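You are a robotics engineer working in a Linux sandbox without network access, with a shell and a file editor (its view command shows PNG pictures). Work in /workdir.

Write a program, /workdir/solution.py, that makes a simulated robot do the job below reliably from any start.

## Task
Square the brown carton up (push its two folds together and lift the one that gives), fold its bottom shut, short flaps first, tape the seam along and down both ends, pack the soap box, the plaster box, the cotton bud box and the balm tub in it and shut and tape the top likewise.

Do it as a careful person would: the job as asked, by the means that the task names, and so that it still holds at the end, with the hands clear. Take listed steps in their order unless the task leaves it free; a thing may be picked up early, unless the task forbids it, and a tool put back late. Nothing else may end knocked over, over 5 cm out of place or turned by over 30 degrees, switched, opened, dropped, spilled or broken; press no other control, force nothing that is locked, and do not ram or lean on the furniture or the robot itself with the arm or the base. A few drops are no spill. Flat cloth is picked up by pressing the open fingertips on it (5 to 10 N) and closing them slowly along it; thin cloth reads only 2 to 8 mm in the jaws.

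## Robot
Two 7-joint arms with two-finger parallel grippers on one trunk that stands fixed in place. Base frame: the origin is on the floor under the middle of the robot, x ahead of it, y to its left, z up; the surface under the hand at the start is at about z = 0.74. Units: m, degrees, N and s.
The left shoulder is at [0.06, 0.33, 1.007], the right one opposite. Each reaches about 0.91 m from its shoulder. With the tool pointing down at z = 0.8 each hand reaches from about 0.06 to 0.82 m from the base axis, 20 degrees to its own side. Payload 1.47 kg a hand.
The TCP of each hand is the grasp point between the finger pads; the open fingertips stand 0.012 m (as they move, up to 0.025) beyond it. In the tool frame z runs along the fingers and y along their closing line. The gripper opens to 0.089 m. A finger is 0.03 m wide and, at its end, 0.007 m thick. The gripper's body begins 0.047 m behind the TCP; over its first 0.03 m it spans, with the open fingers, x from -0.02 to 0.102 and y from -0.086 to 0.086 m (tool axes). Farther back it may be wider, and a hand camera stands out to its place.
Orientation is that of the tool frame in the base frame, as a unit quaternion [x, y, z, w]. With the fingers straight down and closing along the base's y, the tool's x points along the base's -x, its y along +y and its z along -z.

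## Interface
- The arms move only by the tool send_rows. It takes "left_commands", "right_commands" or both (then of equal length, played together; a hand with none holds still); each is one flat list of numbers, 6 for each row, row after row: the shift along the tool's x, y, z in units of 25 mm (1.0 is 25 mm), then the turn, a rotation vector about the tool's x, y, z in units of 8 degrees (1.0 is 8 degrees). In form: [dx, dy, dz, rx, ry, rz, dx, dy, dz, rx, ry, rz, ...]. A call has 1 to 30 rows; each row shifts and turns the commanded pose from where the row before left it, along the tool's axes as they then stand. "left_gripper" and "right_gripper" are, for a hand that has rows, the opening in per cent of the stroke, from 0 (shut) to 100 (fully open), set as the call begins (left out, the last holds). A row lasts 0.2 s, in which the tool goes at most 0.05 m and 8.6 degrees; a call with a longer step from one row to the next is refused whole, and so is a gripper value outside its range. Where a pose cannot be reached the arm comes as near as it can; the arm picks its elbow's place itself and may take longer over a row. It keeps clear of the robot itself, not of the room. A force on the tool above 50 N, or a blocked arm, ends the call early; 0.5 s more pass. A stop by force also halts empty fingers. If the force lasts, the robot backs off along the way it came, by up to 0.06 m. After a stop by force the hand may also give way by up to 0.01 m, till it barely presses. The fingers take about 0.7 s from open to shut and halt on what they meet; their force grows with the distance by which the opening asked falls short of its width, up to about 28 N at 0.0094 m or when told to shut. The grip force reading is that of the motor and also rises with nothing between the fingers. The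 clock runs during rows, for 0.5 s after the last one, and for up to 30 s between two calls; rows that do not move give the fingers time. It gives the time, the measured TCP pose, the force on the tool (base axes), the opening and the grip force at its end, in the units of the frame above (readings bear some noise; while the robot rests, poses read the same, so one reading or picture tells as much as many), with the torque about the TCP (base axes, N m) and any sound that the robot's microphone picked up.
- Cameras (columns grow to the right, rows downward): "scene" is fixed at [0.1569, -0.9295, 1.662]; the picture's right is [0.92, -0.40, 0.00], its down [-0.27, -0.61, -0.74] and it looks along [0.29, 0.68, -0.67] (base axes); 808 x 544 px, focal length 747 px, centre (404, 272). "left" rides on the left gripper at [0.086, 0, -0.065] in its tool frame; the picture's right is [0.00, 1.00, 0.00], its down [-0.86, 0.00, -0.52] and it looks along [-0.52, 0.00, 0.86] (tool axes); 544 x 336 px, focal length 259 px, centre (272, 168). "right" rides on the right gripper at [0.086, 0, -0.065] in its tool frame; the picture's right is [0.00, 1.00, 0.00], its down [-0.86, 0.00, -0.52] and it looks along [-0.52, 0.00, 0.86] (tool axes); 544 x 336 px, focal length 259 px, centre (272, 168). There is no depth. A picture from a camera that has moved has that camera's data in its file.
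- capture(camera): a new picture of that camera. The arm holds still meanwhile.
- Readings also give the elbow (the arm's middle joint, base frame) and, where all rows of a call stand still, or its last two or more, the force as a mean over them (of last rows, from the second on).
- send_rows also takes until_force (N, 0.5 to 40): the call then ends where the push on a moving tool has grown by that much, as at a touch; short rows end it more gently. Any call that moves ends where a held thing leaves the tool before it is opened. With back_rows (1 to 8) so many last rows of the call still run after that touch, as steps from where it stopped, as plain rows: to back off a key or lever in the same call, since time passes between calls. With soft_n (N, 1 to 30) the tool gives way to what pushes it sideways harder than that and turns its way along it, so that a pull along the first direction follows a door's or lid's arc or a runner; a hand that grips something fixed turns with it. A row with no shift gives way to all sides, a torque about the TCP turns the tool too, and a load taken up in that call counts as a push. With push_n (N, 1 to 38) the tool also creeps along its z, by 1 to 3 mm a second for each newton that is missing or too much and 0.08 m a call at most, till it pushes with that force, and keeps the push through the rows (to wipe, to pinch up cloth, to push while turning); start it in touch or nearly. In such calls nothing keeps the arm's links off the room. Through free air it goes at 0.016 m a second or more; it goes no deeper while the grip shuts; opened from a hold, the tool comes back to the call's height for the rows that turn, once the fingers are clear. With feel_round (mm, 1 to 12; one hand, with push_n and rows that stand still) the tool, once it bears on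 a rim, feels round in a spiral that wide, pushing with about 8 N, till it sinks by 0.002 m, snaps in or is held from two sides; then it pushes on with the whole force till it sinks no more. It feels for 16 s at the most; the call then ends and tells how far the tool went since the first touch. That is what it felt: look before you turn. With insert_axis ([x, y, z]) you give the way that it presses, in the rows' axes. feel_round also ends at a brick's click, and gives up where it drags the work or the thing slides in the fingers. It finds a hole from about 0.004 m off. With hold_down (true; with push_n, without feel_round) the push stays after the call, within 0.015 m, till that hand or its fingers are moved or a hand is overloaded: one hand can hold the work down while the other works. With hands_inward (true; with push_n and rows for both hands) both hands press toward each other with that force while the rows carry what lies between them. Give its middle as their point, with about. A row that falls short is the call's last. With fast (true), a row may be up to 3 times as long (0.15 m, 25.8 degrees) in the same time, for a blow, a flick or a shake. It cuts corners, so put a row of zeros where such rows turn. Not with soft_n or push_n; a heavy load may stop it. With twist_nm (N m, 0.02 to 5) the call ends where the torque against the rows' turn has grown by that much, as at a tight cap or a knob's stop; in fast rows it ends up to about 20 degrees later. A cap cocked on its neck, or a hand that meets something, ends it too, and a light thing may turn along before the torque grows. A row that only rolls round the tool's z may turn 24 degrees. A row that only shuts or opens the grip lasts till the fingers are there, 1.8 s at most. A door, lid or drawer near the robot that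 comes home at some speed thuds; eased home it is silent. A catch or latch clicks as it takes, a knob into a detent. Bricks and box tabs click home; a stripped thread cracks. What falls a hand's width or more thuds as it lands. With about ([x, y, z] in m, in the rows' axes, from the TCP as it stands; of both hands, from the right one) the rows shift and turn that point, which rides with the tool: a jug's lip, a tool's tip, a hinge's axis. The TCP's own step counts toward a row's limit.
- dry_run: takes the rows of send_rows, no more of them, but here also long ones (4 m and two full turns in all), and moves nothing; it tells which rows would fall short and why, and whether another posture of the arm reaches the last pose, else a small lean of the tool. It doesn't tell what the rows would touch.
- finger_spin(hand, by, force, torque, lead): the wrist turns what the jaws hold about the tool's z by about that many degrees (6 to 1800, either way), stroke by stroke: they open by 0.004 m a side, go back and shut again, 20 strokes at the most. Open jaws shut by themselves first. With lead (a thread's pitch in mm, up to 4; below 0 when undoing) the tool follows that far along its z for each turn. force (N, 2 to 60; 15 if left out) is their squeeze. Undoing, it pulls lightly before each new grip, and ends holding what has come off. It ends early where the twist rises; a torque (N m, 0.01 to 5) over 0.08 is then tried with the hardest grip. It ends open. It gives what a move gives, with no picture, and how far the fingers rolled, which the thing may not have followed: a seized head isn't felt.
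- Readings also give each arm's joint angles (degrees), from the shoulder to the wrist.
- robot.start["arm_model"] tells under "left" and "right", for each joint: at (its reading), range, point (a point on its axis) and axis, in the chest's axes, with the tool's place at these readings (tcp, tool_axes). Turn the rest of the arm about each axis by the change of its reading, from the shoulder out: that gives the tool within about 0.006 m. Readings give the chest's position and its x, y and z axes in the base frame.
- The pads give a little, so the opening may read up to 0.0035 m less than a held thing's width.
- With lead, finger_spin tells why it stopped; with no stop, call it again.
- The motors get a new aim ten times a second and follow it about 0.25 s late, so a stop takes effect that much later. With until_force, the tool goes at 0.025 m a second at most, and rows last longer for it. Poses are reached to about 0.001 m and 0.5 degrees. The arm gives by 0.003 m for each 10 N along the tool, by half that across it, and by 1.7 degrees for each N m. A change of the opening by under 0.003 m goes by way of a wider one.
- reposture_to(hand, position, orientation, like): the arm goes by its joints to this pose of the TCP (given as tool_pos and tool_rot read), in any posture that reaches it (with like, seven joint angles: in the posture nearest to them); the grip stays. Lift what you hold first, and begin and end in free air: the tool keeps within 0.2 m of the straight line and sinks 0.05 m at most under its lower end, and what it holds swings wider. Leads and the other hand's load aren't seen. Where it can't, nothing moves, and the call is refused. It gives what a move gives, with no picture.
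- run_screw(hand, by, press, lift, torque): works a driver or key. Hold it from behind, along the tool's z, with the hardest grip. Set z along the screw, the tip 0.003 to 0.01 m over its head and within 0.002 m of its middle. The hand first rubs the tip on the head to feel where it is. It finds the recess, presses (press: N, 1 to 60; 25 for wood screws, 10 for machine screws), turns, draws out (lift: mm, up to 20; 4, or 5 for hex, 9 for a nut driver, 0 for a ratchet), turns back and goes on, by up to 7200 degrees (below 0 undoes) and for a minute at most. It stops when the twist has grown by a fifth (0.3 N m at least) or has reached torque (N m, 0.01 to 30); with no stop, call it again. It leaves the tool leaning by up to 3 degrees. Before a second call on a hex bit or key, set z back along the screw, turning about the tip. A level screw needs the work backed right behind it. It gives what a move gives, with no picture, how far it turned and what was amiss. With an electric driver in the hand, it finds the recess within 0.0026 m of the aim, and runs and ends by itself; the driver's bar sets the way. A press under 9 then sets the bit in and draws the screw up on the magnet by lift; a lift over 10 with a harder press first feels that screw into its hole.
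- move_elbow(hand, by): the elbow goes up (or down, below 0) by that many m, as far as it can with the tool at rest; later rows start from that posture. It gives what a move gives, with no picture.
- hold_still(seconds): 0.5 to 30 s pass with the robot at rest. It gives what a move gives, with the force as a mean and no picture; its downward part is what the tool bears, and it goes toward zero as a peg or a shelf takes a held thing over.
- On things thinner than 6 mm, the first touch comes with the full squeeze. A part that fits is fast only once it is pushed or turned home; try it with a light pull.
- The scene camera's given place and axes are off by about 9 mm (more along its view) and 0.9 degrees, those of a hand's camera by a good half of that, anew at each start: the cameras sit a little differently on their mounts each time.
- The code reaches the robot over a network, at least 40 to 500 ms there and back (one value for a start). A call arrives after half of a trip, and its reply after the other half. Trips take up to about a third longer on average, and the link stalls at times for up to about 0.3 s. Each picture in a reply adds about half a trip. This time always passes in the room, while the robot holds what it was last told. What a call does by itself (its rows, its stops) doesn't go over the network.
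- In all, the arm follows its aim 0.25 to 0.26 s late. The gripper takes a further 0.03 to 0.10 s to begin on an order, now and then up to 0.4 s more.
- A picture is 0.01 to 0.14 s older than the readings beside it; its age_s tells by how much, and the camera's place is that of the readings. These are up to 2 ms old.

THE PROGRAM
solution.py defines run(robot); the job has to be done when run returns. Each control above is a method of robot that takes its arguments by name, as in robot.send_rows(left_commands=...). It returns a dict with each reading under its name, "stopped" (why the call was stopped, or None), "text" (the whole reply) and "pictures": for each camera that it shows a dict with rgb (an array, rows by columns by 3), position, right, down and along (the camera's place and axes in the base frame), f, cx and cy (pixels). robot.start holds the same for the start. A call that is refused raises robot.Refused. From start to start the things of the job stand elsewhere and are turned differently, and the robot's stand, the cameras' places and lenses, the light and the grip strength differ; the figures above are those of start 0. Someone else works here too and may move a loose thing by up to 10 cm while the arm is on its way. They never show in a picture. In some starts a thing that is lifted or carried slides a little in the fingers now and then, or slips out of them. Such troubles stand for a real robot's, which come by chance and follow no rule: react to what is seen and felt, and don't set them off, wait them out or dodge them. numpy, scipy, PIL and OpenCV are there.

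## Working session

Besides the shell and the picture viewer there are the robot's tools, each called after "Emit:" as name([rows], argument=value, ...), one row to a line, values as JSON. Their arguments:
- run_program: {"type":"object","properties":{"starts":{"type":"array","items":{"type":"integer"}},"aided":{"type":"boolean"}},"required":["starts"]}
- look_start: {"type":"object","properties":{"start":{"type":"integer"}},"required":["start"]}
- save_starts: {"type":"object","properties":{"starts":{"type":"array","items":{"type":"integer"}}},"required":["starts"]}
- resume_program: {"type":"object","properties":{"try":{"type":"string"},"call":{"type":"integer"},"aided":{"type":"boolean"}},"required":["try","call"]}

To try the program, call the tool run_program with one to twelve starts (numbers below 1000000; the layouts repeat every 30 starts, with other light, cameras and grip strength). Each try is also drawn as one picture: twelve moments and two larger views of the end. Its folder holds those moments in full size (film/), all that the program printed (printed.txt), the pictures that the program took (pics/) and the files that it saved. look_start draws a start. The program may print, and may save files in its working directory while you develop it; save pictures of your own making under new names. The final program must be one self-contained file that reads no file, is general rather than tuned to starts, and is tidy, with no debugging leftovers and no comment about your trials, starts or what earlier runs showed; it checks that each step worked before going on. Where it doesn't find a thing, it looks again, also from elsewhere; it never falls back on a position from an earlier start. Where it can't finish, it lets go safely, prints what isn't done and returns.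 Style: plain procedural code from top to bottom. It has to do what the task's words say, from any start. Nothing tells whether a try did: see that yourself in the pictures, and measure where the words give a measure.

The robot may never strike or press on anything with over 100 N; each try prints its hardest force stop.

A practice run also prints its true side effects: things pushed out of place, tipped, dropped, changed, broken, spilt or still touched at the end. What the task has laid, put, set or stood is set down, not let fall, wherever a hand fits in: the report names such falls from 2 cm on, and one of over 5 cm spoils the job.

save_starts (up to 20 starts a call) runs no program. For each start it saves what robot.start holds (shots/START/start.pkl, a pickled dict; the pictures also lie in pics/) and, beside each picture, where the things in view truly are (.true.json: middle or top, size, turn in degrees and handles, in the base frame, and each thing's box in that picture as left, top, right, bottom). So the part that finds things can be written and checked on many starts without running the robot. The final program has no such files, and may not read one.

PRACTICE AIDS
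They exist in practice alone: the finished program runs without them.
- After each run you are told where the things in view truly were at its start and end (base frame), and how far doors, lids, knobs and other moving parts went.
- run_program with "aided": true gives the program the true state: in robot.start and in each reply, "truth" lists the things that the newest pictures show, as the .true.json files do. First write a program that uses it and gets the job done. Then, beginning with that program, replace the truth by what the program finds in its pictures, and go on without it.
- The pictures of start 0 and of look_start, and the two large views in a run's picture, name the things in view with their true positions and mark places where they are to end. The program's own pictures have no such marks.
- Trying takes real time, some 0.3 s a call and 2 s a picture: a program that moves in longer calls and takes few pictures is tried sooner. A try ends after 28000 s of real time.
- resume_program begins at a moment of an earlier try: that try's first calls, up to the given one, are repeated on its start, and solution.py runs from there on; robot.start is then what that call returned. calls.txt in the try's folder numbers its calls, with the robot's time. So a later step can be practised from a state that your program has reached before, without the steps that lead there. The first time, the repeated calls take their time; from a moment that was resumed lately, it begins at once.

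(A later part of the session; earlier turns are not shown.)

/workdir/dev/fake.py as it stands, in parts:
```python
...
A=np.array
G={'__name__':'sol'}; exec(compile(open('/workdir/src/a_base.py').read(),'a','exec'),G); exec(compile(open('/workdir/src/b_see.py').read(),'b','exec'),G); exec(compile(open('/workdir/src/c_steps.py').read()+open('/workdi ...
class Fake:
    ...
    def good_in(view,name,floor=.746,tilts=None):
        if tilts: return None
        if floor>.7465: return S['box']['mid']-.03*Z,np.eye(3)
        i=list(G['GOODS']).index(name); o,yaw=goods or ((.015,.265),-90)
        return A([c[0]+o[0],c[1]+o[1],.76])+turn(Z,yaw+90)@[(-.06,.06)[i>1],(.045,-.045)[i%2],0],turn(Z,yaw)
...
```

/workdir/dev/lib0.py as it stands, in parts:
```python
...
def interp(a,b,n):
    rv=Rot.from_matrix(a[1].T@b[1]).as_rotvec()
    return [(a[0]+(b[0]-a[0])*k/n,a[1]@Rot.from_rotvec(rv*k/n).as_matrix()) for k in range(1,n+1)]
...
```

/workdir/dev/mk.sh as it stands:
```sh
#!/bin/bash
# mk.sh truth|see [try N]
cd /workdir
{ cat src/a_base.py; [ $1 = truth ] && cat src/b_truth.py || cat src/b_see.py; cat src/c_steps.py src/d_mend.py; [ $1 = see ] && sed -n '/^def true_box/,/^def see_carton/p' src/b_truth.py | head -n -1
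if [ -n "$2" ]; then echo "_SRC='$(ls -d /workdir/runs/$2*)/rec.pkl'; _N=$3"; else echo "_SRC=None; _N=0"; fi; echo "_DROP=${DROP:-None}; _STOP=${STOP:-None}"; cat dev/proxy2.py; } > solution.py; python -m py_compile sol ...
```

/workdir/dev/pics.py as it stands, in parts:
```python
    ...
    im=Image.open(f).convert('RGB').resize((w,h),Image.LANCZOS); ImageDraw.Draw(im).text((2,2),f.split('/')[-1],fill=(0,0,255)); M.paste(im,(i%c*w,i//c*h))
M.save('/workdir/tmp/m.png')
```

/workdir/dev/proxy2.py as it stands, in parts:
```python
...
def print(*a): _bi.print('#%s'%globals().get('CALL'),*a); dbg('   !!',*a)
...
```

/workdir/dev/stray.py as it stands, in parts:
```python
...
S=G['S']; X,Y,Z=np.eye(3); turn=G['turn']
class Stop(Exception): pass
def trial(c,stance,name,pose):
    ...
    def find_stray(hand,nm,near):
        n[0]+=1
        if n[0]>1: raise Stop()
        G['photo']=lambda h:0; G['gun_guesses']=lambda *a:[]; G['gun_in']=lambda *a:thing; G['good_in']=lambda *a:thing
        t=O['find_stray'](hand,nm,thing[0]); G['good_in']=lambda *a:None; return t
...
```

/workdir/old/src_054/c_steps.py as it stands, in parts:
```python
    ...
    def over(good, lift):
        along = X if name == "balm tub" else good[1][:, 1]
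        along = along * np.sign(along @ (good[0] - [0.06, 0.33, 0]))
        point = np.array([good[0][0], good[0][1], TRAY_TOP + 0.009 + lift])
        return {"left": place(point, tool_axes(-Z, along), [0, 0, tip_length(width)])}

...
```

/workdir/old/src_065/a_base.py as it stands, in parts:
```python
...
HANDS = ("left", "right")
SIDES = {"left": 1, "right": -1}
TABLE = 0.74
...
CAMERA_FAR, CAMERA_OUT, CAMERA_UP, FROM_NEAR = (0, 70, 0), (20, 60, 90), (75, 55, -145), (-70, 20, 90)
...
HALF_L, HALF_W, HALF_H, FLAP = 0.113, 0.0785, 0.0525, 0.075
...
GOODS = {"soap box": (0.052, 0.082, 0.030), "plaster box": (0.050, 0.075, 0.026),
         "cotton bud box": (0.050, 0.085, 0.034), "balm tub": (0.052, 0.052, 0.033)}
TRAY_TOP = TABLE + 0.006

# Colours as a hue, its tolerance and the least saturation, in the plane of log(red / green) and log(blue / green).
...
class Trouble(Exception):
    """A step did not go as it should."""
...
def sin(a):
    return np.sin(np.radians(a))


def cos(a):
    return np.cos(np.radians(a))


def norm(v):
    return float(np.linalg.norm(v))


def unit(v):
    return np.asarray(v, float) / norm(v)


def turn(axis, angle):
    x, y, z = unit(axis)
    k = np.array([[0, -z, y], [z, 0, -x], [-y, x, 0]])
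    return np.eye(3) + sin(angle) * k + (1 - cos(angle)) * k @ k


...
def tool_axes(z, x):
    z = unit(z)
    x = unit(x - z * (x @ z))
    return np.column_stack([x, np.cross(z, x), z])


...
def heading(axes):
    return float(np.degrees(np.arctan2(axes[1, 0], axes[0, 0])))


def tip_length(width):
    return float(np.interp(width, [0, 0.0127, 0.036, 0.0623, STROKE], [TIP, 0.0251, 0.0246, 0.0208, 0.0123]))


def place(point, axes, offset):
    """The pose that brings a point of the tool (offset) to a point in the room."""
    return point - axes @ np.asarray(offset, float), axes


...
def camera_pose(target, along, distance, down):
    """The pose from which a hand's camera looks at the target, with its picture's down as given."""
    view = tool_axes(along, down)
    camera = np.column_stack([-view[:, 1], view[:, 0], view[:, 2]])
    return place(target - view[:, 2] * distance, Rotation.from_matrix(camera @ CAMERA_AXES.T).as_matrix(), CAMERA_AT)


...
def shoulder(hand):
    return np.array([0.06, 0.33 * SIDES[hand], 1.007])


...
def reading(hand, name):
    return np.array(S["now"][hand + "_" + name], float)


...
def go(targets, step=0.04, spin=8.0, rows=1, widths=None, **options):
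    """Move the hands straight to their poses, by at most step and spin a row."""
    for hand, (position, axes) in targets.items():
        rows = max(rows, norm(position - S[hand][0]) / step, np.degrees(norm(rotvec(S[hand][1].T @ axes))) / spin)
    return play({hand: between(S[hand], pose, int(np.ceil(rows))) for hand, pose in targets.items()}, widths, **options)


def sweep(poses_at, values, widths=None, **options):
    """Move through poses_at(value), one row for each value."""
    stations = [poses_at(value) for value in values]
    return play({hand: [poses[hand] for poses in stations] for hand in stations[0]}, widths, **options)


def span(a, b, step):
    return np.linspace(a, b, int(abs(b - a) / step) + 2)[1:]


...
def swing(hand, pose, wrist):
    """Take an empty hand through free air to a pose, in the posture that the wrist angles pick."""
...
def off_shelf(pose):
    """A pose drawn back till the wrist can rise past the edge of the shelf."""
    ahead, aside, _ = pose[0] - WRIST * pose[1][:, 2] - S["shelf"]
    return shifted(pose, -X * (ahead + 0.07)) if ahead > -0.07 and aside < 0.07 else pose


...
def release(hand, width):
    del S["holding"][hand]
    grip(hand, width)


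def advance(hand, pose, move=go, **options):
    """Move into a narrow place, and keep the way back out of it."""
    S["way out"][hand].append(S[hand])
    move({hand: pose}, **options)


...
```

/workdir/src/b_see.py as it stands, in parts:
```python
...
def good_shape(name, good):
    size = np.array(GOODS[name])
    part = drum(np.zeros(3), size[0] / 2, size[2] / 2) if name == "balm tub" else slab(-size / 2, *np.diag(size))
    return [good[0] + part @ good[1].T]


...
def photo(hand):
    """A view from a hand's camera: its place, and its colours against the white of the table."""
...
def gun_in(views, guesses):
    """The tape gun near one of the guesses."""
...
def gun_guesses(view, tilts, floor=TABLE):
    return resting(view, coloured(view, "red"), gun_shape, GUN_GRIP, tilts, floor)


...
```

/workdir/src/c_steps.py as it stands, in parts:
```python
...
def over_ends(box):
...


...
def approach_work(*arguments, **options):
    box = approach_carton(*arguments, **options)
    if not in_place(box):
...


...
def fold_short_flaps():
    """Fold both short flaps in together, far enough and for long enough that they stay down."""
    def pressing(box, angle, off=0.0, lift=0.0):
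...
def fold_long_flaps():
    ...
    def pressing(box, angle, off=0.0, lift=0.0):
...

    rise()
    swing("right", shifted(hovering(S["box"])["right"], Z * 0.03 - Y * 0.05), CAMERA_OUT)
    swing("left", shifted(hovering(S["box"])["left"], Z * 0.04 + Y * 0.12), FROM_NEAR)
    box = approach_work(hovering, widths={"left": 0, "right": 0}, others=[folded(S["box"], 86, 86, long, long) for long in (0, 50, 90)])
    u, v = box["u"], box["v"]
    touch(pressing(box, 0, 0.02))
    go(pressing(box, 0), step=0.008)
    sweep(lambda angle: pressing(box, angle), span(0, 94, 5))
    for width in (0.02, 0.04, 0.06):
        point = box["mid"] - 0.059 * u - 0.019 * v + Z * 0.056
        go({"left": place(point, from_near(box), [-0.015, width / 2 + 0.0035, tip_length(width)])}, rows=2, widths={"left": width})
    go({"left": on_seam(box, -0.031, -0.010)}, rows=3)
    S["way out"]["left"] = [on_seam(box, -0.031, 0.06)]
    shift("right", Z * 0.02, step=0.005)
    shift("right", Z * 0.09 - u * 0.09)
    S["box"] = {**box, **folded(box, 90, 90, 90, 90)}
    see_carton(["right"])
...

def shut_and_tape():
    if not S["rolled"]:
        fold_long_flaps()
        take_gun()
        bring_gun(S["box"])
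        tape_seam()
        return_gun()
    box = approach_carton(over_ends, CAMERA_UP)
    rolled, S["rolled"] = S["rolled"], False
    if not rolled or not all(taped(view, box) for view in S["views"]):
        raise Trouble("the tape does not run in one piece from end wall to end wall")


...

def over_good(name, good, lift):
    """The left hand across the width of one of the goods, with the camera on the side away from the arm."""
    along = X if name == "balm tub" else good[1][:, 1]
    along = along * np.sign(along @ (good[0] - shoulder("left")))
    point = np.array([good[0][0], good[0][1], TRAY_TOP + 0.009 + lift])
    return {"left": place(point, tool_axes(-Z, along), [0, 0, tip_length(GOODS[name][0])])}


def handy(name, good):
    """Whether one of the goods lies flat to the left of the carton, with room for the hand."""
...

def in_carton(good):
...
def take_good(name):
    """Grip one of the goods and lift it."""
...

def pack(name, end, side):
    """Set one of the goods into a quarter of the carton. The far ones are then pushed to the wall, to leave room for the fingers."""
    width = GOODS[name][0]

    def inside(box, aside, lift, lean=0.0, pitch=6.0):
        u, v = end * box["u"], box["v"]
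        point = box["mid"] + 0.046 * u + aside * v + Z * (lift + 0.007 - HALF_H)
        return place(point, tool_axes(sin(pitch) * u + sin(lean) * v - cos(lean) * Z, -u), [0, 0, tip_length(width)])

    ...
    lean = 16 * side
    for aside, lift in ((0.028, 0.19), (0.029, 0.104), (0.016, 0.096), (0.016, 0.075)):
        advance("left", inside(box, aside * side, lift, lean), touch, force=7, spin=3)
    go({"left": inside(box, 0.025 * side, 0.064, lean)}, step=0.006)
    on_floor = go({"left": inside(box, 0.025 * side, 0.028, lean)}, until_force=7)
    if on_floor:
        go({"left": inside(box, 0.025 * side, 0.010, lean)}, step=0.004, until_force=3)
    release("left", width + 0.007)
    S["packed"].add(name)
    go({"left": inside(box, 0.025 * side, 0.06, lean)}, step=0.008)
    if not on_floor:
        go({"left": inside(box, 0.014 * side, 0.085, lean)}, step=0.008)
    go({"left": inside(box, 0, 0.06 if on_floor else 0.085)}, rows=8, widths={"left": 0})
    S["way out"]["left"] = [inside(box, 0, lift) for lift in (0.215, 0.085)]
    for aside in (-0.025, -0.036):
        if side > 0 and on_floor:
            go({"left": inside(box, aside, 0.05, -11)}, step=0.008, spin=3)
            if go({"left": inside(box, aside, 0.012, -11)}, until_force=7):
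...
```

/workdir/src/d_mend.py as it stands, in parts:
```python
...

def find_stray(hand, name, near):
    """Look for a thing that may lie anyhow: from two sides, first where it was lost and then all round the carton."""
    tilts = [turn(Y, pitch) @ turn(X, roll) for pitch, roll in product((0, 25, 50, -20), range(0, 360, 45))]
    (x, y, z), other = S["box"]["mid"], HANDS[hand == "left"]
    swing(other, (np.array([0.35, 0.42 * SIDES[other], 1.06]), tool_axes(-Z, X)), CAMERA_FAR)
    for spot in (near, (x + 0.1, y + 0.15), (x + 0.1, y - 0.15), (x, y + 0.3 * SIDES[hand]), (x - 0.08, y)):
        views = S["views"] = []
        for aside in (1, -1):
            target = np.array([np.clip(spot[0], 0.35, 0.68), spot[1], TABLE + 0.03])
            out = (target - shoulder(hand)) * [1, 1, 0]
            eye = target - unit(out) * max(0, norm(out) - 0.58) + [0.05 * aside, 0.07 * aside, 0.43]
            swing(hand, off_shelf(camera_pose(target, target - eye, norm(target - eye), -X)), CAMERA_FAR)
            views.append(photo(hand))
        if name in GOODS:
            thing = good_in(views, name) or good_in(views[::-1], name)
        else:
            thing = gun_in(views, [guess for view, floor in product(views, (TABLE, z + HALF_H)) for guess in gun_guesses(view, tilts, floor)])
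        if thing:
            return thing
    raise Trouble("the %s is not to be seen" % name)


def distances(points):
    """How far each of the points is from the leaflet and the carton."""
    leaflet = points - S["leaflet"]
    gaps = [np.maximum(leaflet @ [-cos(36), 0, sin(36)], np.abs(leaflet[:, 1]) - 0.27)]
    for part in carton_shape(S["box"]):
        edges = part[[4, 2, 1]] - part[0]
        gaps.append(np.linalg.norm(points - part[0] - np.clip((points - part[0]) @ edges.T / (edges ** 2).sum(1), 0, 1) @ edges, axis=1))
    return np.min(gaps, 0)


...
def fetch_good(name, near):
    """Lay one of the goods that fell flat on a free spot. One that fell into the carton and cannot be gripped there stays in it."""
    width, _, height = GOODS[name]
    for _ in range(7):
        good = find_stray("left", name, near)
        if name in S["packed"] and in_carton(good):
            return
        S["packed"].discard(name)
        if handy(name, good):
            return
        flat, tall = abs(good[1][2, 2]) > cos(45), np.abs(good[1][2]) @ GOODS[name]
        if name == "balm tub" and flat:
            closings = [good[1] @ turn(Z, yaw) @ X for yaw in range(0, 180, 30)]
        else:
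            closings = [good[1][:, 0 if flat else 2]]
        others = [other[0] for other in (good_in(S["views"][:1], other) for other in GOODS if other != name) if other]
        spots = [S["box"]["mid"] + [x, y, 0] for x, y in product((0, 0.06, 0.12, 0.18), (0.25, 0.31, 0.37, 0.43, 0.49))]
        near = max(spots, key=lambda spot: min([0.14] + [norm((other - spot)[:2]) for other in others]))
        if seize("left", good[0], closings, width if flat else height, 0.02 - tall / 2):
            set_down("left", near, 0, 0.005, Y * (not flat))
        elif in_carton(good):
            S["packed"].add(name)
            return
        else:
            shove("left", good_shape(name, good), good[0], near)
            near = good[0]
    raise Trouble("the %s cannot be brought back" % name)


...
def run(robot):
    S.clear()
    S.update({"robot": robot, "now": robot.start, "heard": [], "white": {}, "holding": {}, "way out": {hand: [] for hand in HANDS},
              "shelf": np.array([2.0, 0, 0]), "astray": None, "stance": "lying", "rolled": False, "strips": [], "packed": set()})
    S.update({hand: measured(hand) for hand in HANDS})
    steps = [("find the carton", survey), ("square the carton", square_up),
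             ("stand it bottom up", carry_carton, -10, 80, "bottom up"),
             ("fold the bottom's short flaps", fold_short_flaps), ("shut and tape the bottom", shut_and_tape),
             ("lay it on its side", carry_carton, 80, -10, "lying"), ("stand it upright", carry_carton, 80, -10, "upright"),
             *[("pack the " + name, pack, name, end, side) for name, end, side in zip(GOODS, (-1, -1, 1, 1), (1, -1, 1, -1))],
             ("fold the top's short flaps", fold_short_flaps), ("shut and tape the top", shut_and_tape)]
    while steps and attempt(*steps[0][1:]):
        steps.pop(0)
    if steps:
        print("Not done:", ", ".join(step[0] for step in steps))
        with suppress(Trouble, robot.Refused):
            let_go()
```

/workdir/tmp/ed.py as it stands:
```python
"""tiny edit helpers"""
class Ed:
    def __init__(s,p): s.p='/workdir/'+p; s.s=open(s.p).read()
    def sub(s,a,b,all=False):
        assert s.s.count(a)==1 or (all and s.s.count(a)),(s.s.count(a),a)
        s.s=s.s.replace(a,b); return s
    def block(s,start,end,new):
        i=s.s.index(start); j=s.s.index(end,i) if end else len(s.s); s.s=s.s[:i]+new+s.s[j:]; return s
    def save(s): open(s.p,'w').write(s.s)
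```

```bash
cd /workdir; python - <<'E'
import sys; sys.path.insert(0,'/workdir/tmp')
from ed import Ed
Ed('src/a_base.py').sub('''TRAY_TOP = TABLE + 0.006
''','''TRAY_TOP, CARTON_FLOOR = TABLE + 0.006, TABLE + 0.007
# A box is gripped off its middle, so that it reaches farther toward the carton's end wall than the hand can.
OFF_MIDDLE = 0.007
''').save()
Ed('src/c_steps.py').sub('''    sweep(lambda angle: pressing(box, angle), span(0, 94, 5))
''','''    if not sweep(lambda angle: pressing(box, angle), span(0, 94, 5), until_force=25):
        S["jammed"] = True
        raise Trouble("the long flaps jam on the short ones")
''').sub('''def shut_and_tape():
''','''def shut_and_tape():
    """Fold the long flaps shut, tape them, put the gun back and look the tape over."""
    if S.pop("jammed", False):
        fold_short_flaps()
''').sub('''    point = np.array([good[0][0], good[0][1], TRAY_TOP + 0.009 + lift])
    return {"left": place(point, tool_axes(-Z, along), [0, 0, tip_length(GOODS[name][0])])}
''','''    point = np.array([good[0][0], good[0][1], TRAY_TOP + 0.009 + lift])
    return {"left": place(point, tool_axes(-Z, along), between_fingers(name))}
''').sub('''def over_good(name, good, lift):''','''def between_fingers(name):
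    """The point of the left hand, level with its fingertips, that is on the upright axis of a held good."""
    return np.array([0 if name == "balm tub" else -OFF_MIDDLE, 0, tip_length(GOODS[name][0])])


def over_good(name, good, lift):''').block('def pack(name, end, side):',None,'''def inside(box, end, aside, lift, lean=0.0, pitch=6.0, along=0.05):
    """The left hand in one half of the carton, with its fingertips at a lift over the floor and its camera toward the other half."""
    u, v = end * box["u"], box["v"]
    point = box["mid"] * [1, 1, 0] + along * u + aside * v + Z * (CARTON_FLOOR + lift)
    return place(point, tool_axes(sin(pitch) * u + sin(lean) * v - cos(lean) * Z, -u), [0, 0, tip_length(0.05)])


def free_quarters():
    """The quarters of the carton's floor that are still empty, each as an end and a side, the far side first."""
    return [quarter for quarter in product((-1, 1), (1, -1)) if quarter not in S["packed"].values()]


def put_in(name, end, side):
    """Carry one of the goods into a quarter of the carton and set it on the floor."""
    take_good(name)
    x, y = S["left"][0][:2]
    go({"left": (np.array([max(x - 0.04, min(x, S["work"][0])), y, 0.98]), S["left"][1])}, step=0.03)
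    halfway = turn(Z, (heading(S["left"][1]) - 90 * end) / 2) @ X
    go({"left": (np.array([S["work"][0], S["box"]["mid"][1] + 0.2, 1.0]), tool_axes(-Z, halfway))}, step=0.03, spin=6)
    box = approach_work(lambda b: {"left": inside(b, end, 0, 0.215, 0, 0), "right": over_ends(b)["right"]})
    tips, holding = S["left"][0] + S["left"][1] @ between_fingers(name), S["holding"]["left"]
    good = good_in(S["views"][:1], name, tips[2] - 0.009, [np.eye(3)])
    if good and norm((good[0] - tips)[:2]) > 0.009:
        raise Trouble("the %s sits off its place in the fingers" % name)
    # The hand is nearly as wide as the carton: it leans, so that its knuckles pass the flaps' edges one after the other.
    lean = 16 * side
    for aside, lift in ((0.028, 0.19), (0.029, 0.104), (0.016, 0.096), (0.016, 0.075)):
        advance("left", inside(box, end, aside * side, lift, lean), touch, force=7, spin=3)
    for along, aside, spare in ((0.05, 0.025, 0.008), (0.056, 0.025, 0.012), (0.056, 0.029, 0.015)):
        above, low, down = ({"left": inside(box, end, aside * side, lift, lean, along=along)} for lift in (0.062, 0.028, 0.01))
        go(above, step=0.006, spin=3)
        if go(low, until_force=7):
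            go(down, step=0.004, until_force=3)
            release("left", GOODS[name][0] + spare)
            go(above, step=0.008)
            go({"left": inside(box, end, 0, 0.06)}, rows=8, widths={"left": 0})
            if reading("left", "width") < 0.01:
                S["packed"][name] = (end, side)
                return leave_carton(box, end)
            S["holding"]["left"] = holding
    raise Trouble("the %s does not come to lie on the carton's floor" % name)


def leave_carton(box, end):
    go({"left": inside(box, end, 0, 0.085)}, step=0.015)
    go({"left": inside(box, end, 0, 0.215)}, step=0.025)
    S["way out"]["left"] = []


def push_to_wall(name, end, good):
    """Push one of the goods to the carton's far wall with the shut fingers."""
    box = S["box"]
    aside = ((good_shape(name, good)[0] - box["mid"]) @ box["v"]).min() - 0.021
    aside, lean = max(aside, -0.05), np.interp(aside, [-0.05, -0.03], [-26, -11])
    for lift in (0.1, 0.06):
        advance("left", inside(box, end, 0, lift), touch, force=7)
    go({"left": inside(box, end, aside, 0.05, lean)}, step=0.008, spin=3)
    if go({"left": inside(box, end, aside, 0.012, lean)}, until_force=7):
        go({"left": inside(box, end, 0.062 - GOODS[name][0], 0.012, 4)}, step=0.004, spin=3)
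    leave_carton(box, end)


def pack(name):
    """Put one of the goods into the carton. One on the far side is then pushed to the wall, to leave room for the fingers."""
    if name not in S["packed"]:
        put_in(name, *free_quarters()[0])
    end, side = S["packed"][name]
    for pushes_left in (3, 2, 1, 0):
        box = approach_work(lambda b: {"left": inside(b, end, 0, 0.215), "right": over_ends(b)["right"]}, widths={"left": 0})
        good = good_in(S["views"][:1], name, CARTON_FLOOR)
        if good is None or not in_carton(good):
            S["astray"] = name
            raise Trouble("the %s is not seen in the carton" % name)
        S["astray"] = None
        if side < 0 or (good[0] - box["mid"]) @ box["v"] > 0.039 or not pushes_left:
            return
        push_to_wall(name, end, good)
''').save()
Ed('src/d_mend.py').block('def find_stray(','def distances(','''def look_twice(hand, spot):
    """Two views of a spot on the table, from places where the carton does not hide it."""
    box, views = S["box"], []
    target = np.array([np.clip(spot[0], 0.3, 0.7), spot[1], TABLE + 0.03])
    ahead, along = (target - box["mid"]) @ box["v"], (target - box["mid"]) @ box["u"]
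    if abs(ahead) < HALF_W and abs(along) < HALF_L:
        middle, aside = (target + box["mid"]) / 2, 0.06 * box["u"]
    elif abs(along) - HALF_L > abs(ahead) - HALF_W:
        middle, aside = target + 0.04 * np.sign(along) * box["u"], 0.08 * box["v"]
    else:
        middle, aside = target + 0.04 * np.sign(ahead) * box["v"], 0.08 * box["u"]
    out = (middle - shoulder(hand)) * [1, 1, 0]
    middle = middle - unit(out) * max(0, norm(out) - 0.57)
    for side in (1, -1):
        eye = np.array([max(middle[0], 0.33 + abs(aside[0])), middle[1], TABLE + 0.46]) + side * aside
        with suppress(S["robot"].Refused):
            swing(hand, off_shelf(camera_pose(target, target - eye, norm(target - eye), -X)), CAMERA_FAR)
        views.append(photo(hand))
    return views


def find_stray(hand, name, near):
    """Look for a thing that may lie anyhow: first where it was lost, then all round the carton, and at last from right above it."""
    tilts = [turn(Y, pitch) @ turn(X, roll) for pitch, roll in product((0, 25, 50, -20), range(0, 360, 45))]
    (x, y, z), other = S["box"]["mid"], HANDS[hand == "left"]
    swing(other, (np.array([0.35, 0.42 * SIDES[other], 1.06]), tool_axes(-Z, X)), CAMERA_FAR)
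    spots, thing = [near, (x + 0.1, y + 0.15), (x + 0.1, y - 0.15), (x, y + 0.3 * SIDES[hand]), (x - 0.11, y)], None
    while spots:
        spot, glimpse = spots.pop(0), thing
        views = S["views"] = look_twice(hand, spot)
        if name in GOODS:
            thing = good_in(views, name) or good_in(views[::-1], name)
        else:
            floors = product(views, (TABLE, z + HALF_H))
            thing = gun_in(views, [guess for view, floor in floors for guess in gun_guesses(view, tilts, floor)])
        if glimpse or thing and norm(thing[0][:2] - spot[:2]) < 0.04:
            return thing or glimpse
        if thing:
            spots.insert(0, thing[0])
    raise Trouble("the %s is not to be seen" % name)


''').sub('''        if name in S["packed"] and in_carton(good):
            return
        S["packed"].discard(name)
        if handy(name, good):
            return
        flat, tall = abs(good[1][2, 2]) > cos(45), np.abs(good[1][2]) @ GOODS[name]
''','''        flat, tall = abs(good[1][2, 2]) > cos(45), np.abs(good[1][2]) @ GOODS[name]
        S["packed"].pop(name, None)
        quarter = min(free_quarters(), key=lambda quarter: -quarter[0] * (good[0] - S["box"]["mid"]) @ S["box"]["u"])
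        if in_carton(good) and good[0][2] + tall / 2 < CARTON_FLOOR + height + 0.012:
            S["packed"][name] = quarter
        if name in S["packed"] or handy(name, good):
            return
''').sub('''            S["packed"].add(name)
''','''            S["packed"][name] = quarter
''').sub('"packed": set()','"packed": {}').sub('''*[("pack the " + name, pack, name, end, side) for name, end, side in zip(GOODS, (-1, -1, 1, 1), (1, -1, 1, -1))],''','''*[("pack the " + name, pack, name) for name in GOODS],''').sub(
'''    """Lay one of the goods that fell flat on a free spot. One that fell into the carton and cannot be gripped there stays in it."""''',
'''    """Lay one of the goods that fell flat on a free spot. One that fell into the carton stays there if it lies flat or cannot be gripped."""''').save()
Ed('dev/stray.py').sub('"packed": set()','"packed": {}').sub("if n[0]>1: raise Stop()","if n[0]>1: raise Stop()").save()
E
sed -n 60,90p dev/fake.py | cut -c1-330
```

```text
        if tilts: return None
        if floor>.7465: return S['box']['mid']-.03*Z,np.eye(3)
        i=list(G['GOODS']).index(name); o,yaw=goods or ((.015,.265),-90)
        return A([c[0]+o[0],c[1]+o[1],.76])+turn(Z,yaw+90)@[(-.06,.06)[i>1],(.045,-.045)[i%2],0],turn(Z,yaw)
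    last={}
    def roller_state(box,lean):
        p,R=S['right']; at=p+R@(S['held'][0]+S['held'][1]@G['ROLLER'])-box['mid']; s=-at@box['u']; h=at[2]-G['HALF_H']
        a=last.get('a',0); f=last.get('f',0)
        if a==0 and h>-.002: a=25
        if a==90 and s>.118: f=0
        return dict(s=s,height=h,aside=0,lean=lean,angle=a,force=f*(K.sd(a)*Z+K.cd(a)*box['u']))
    roll=G['roll']
    def froll(box,state,by,angle,push,lean=None):
        last.update(a=angle,f=push); return roll(box,state,by,angle,push,lean)
    def seam():
        last.clear(); return seam0()
    seam0=G['tape_seam']
    G.update(see_carton=see_carton,carton_in=flat,calibrate=flat,photo=lambda h:None,coloured=lambda *a:None,blobs=lambda *a:[],gun_guesses=lambda *a:[],taped=lambda *a:True,see_held_gun=see_held,good_in=good_in,roller_state=roller_state,roll=froll,tape_seam=seam,
             gun_in=lambda *a,**k:(A([c[0]+gun[0],c[1]+gun[1],.769]),turn(Z,gun[2])))
if __name__=='__main__':
    c=(float(sys.argv[1]),float(sys.argv[2])); setup(c,gun=eval(sys.argv[4]) if len(sys.argv)>4 else (.06,-.41,5)); r=Fake(c,float(sys.argv[3]) if len(sys.argv)>3 else 15)
    try: G['run'](r)
    except Exception: print(traceback.format_exc()[-600:])
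    print(c,'time %.0f calls %d'%(r.t,r.calls))
    for k,v in r.bad.items(): print('  ',k,' '.join('%s=%d'%x for x in v.items()))
```

```bash
cd /workdir; python - <<'E'
import re,glob,numpy as np
o=[]
for f in sorted(glob.glob('/workdir/runs/06[57]*/log.txt')+glob.glob('/workdir/runs/058*/log.txt')):
    L=open(f).read().split('\n')
    for i,l in enumerate(L):
        if '=good_i' in l and '=carton' in L[i-1] and 'see_carton' in L[i-2]:
            m=re.search(r'\[(\d+),(-?\d+),(\d+)\]',l); p=[re.search(r'L\[(\d+),(-?\d+),(\d+)\]',x) for x in L[:i]]; p=[x for x in p if x][-1]
            o.append('None' if not m else '%d,%d'%(int(m[1])-int(p[1]),(int(m[2])-int(p[2]))*(1 if int(p[2])<-88 else -1)))
print(' '.join(o))
E
for c in "0.371 -0.055" "0.571 0.045"; do python dev/fake.py $c 10; done; (python dev/stray.py gun 2 50 > tmp/sg.txt & python dev/stray.py good 2 50 > tmp/so.txt; wait); grep -v '|  (' tmp/sg.txt tmp/so.txt | grep -v 'sing=[3-4][0-9] (' | cut -c12-; grep -c FAIL tmp/sg.txt tmp/so.txt
```

```text
-2,2 -2,1 0,-1 None -2,-1 -2,-3 2,-2 1,-1 2,1 2,-3 -1,-2 -1,-6 -1,4 -2,-1 0,-1 0,-3 -2,6 None -1,0 -1,-1 -3,3 -3,0 1,0 1,-2 -1,1 -2,0 2,-3 2,-5 0,3 0,0 1,-2 2,-4 0,-1 -1,0 2,0 2,-2 2,1 3,-1 0,-3 1,-3 0,1 0,0 1,0 2,-3 -3,4 -3,3 0,-1 1,-2 1,2 0,1 0,-2 0,-4 -2,0 -4,-2 1,2 2,1 2,1 2,1 -1,-2 -1,-3 -1,2 -1,0 -2,0 -2,-2 1,0 0,1 -2,0 -2,0 0,1 0,-4 None 3,-6 -2,4 -1,2 1,0 1,-3
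(0.371, -0.055) time 899 calls 451
   bring_gun:411 bo rshelf=6
   pack:630 up lJ7=0
(0.571, 0.045) time 901 calls 452
   tape_seam:475 up lsing=40
c0.37,-0.01 bo tape rollup at 0.25,-0.40 y-138: seize | fetch_gun:839 bo:rshelf=-44 (1s)
c0.42,-0.01 bo tape up at 0.16,-0.39 y77: seize | fetch_gun:839 bo:rshelf=-6 (1s)
c0.57,-0.06 up tape rollup at 0.10,0.15 y-59: seize | fetch_gun:856 up:rsing=11,rREACH=5,rJ4=-44 (1s)
c0.37,-0.06 up tape down at 0.21,-0.36 y-46: shove | fetch_gun:839 up:rshelf=-33 (1s)
c0.37,0.04 up tape rollup at 0.12,-0.36 y-105: seize | fetch_gun:839 up:rshelf=-11 (1s)
c0.42,0.04 bo tape down at 0.20,-0.23 y-20: seize | fetch_gun:853 bo:rshelf=-4 (1s)
c0.47,-0.06 bo tape rolldown at 0.02,0.18 y-15: seize | fetch_gun:855 bo:rsing=14 (1s)
c0.42,-0.01 bo tape rolldown at 0.18,-0.31 y-18: seize | fetch_gun:839 bo:rshelf=3 (0s)
c0.47,-0.01 up cott end at 0.15,0.03 y-16: seize | fetch_good:883 up:lsing=25,lREACH=9 (1s)
c0.42,-0.06 up cott edge at 0.05,0.23 y-18: seize | fetch_good:867 up:lbasket=-6 (1s)
c0.47,-0.06 up balm flat at -0.01,0.22 y68: handy | fetch_good:867 up:lbasket=-39,lcab=1 (0s)
c0.42,0.04 up cott edge at 0.09,0.14 y-149: seize | fetch_good:883 up:lsing=38,lJ4=-5,lself=-22 (1s)
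c0.52,-0.01 up plas edge at 0.19,-0.05 y-74: seize | fetch_good:883 up:lREACH=4 (1s)
c0.52,-0.06 up cott end at -0.02,0.15 y104: seize | fetch_good:867 up:lbasket=-5 (1s)
c0.42,-0.06 up plas edge at 0.10,0.20 y126: seize | fetch_good:883 up:lsing=27 (1s)
c0.47,-0.06 up plas flat at -0.06,0.22 y-9: seize | fetch_good:867 up:lbasket=-33,lcab=4 fetch_good:882 up:lbasket=-12 (1s)
c0.57,-0.06 up balm edge at 0.15,-0.04 y-172: seize | fetch_good:883 up:lbasket=-32,lcab=-1 (1s)
c0.42,-0.06 up plas edge at -0.02,0.18 y-28: seize | fetch_good:867 up:lbasket=-3 (1s)
c0.42,-0.01 up plas end at 0.11,-0.02 y102: seize | fetch_good:883 up:lJ4=-8,lself=-40,lsing=28,lREACH=5,lbasket=-67,lcab=-67 (1s)
c0.57,-0.06 up soap end at -0.05,0.19 y-101: seize | fetch_good:867 up:lbasket=-13 (1s)
c0.47,-0.01 up balm edge at -0.08,0.24 y-129: seize | fetch_good:867 up:lbasket=-18 (1s)
tmp/sg.txt:0
tmp/so.txt:0
```

```bash
cd /workdir; python - <<'E'
import sys; sys.path.insert(0,'/workdir/tmp')
from ed import Ed
Ed('src/c_steps.py').sub("norm((good[0] - tips)[:2]) > 0.009","norm((good[0] - tips)[:2]) > 0.011").save()
Ed('src/d_mend.py').sub('''    middle = middle - unit(out) * max(0, norm(out) - 0.57)
    for side in (1, -1):
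        eye = np.array([max(middle[0], 0.33 + abs(aside[0])), middle[1], TABLE + 0.46]) + side * aside
''','''    x, y, _ = middle - unit(out) * max(0, norm(out) - 0.57)
    if y < S["shelf"][1] + 0.15:
        x = min(x, S["shelf"][0] - 0.05 - abs(aside[0]))
    for side in (1, -1):
        eye = np.array([max(x, 0.38 + abs(aside[0])), y, TABLE + 0.46]) + side * aside
''').save()
E
(python dev/stray.py gun 2 50 > tmp/sg.txt & python dev/stray.py good 2 50 > tmp/so.txt; wait); grep -v '|  (' tmp/sg.txt tmp/so.txt | grep -v 'sing=[3-4][0-9] (' | cut -c12-; grep -c FAIL tmp/sg.txt tmp/so.txt; grep -n "def track" -A22 dev/kin.py | cut -c1-200 | head -5; sed -n 136,141p dev/kin.py | cut -c1-330
```

```text
c0.57,-0.06 up tape rollup at 0.10,0.15 y-59: seize | fetch_gun:858 up:rsing=11,rREACH=5,rJ4=-44 (1s)
c0.42,0.04 bo tape down at 0.20,-0.23 y-20: seize | fetch_gun:855 bo:rshelf=-4 (1s)
c0.47,-0.06 bo tape rolldown at 0.02,0.18 y-15: seize | fetch_gun:857 bo:rsing=14 (1s)
c0.47,-0.01 up cott end at 0.15,0.03 y-16: seize | fetch_good:885 up:lsing=25,lREACH=9 (1s)
c0.42,-0.06 up cott edge at 0.05,0.23 y-18: seize | fetch_good:869 up:lbasket=-1 (1s)
c0.42,0.04 up cott edge at 0.09,0.14 y-149: seize | fetch_good:885 up:lsing=38,lJ4=-5,lself=-22 (1s)
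c0.52,-0.01 up plas edge at 0.19,-0.05 y-74: seize | fetch_good:885 up:lREACH=4 (2s)
c0.42,-0.06 up plas edge at 0.10,0.20 y126: seize | fetch_good:885 up:lsing=27 (1s)
c0.57,-0.06 up balm edge at 0.15,-0.04 y-172: seize | fetch_good:885 up:lbasket=-32,lcab=-1 (1s)
c0.42,-0.01 up plas end at 0.11,-0.02 y102: seize | fetch_good:885 up:lJ4=-8,lself=-40,lsing=28,lREACH=5,lbasket=-67,lcab=-67 (1s)
tmp/sg.txt:0
tmp/so.txt:0
105:def track(h,q,path,sub=2):
106-    q=A(q,float); out=[]; p0,R0=fk(h,q)
107-    for p1,R1 in path:
108-        rv=Rot.from_matrix(R0.T@R1).as_rotvec(); n=int(max(sub,np.linalg.norm(p1-p0)/.02,np.linalg.norm(rv)/.07))
109-        for k in range(1,n+1):
    cx,cy=c; I=np.eye(3); lean=RY(36)
    return {'table':(A([cx+.165,cy-.06,.64]),I,A([.345,.62,.1])),'cab':(A([cx-.756,cy+.8,.89]),I,A([.3,.305,.11])),'basket':(A([cx-.656,cy+.8,1.05]),I,A([.16,.23,.06])),
      'shelf':(A([cx+.39,cy-.735,1.45]),I,A([.2,.5,.19])),'leaflet':(A([cx+.195+.0965,cy-.05,.8725]),lean,A([.003,.26,.164])),
      'goods':(A([cx+.015,cy+.31,.76]),I,A([.12,.12,.02])),'gun':(A([cx+.035,cy-.41,.769]),I,A([.18,.07,.029])),'stand':(A([-.1,0,.64]),I,A([.27,.45,.1]))}
def hand_sph(pose,w):
    t=tipz(w); L=[]
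```

```bash
cd /workdir; sed -i 's/product((0, 0.06, 0.12, 0.18), (0.25/product((0.06, 0.11, 0.16), (0.25/' src/d_mend.py; python dev/stray.py good 2 50 | grep -v '|  (' | grep -v 'sing=[3-4][0-9] ('; bash dev/mk.sh see
```

```text
c0.42,-0.06 up cott edge at 0.05,0.23 y-18: seize | fetch_good:869 up:lbasket=-1 (1s)
c0.57,-0.06 up soap edge at 0.12,-0.01 y170: seize | fetch_good:885 up:lsing=1,lREACH=5 (1s)
c0.47,-0.01 up balm end at 0.20,-0.01 y35: seize | fetch_good:884 up:lsing=34 fetch_good:885 up:lREACH=7,lsing=10 (1s)
c0.42,-0.06 up plas edge at -0.02,0.18 y-28: seize | fetch_good:885 up:lsing=42,lREACH=15 (1s)
c0.42,-0.01 up plas end at 0.11,-0.02 y102: seize | fetch_good:885 up:lJ4=0 (1s)
```

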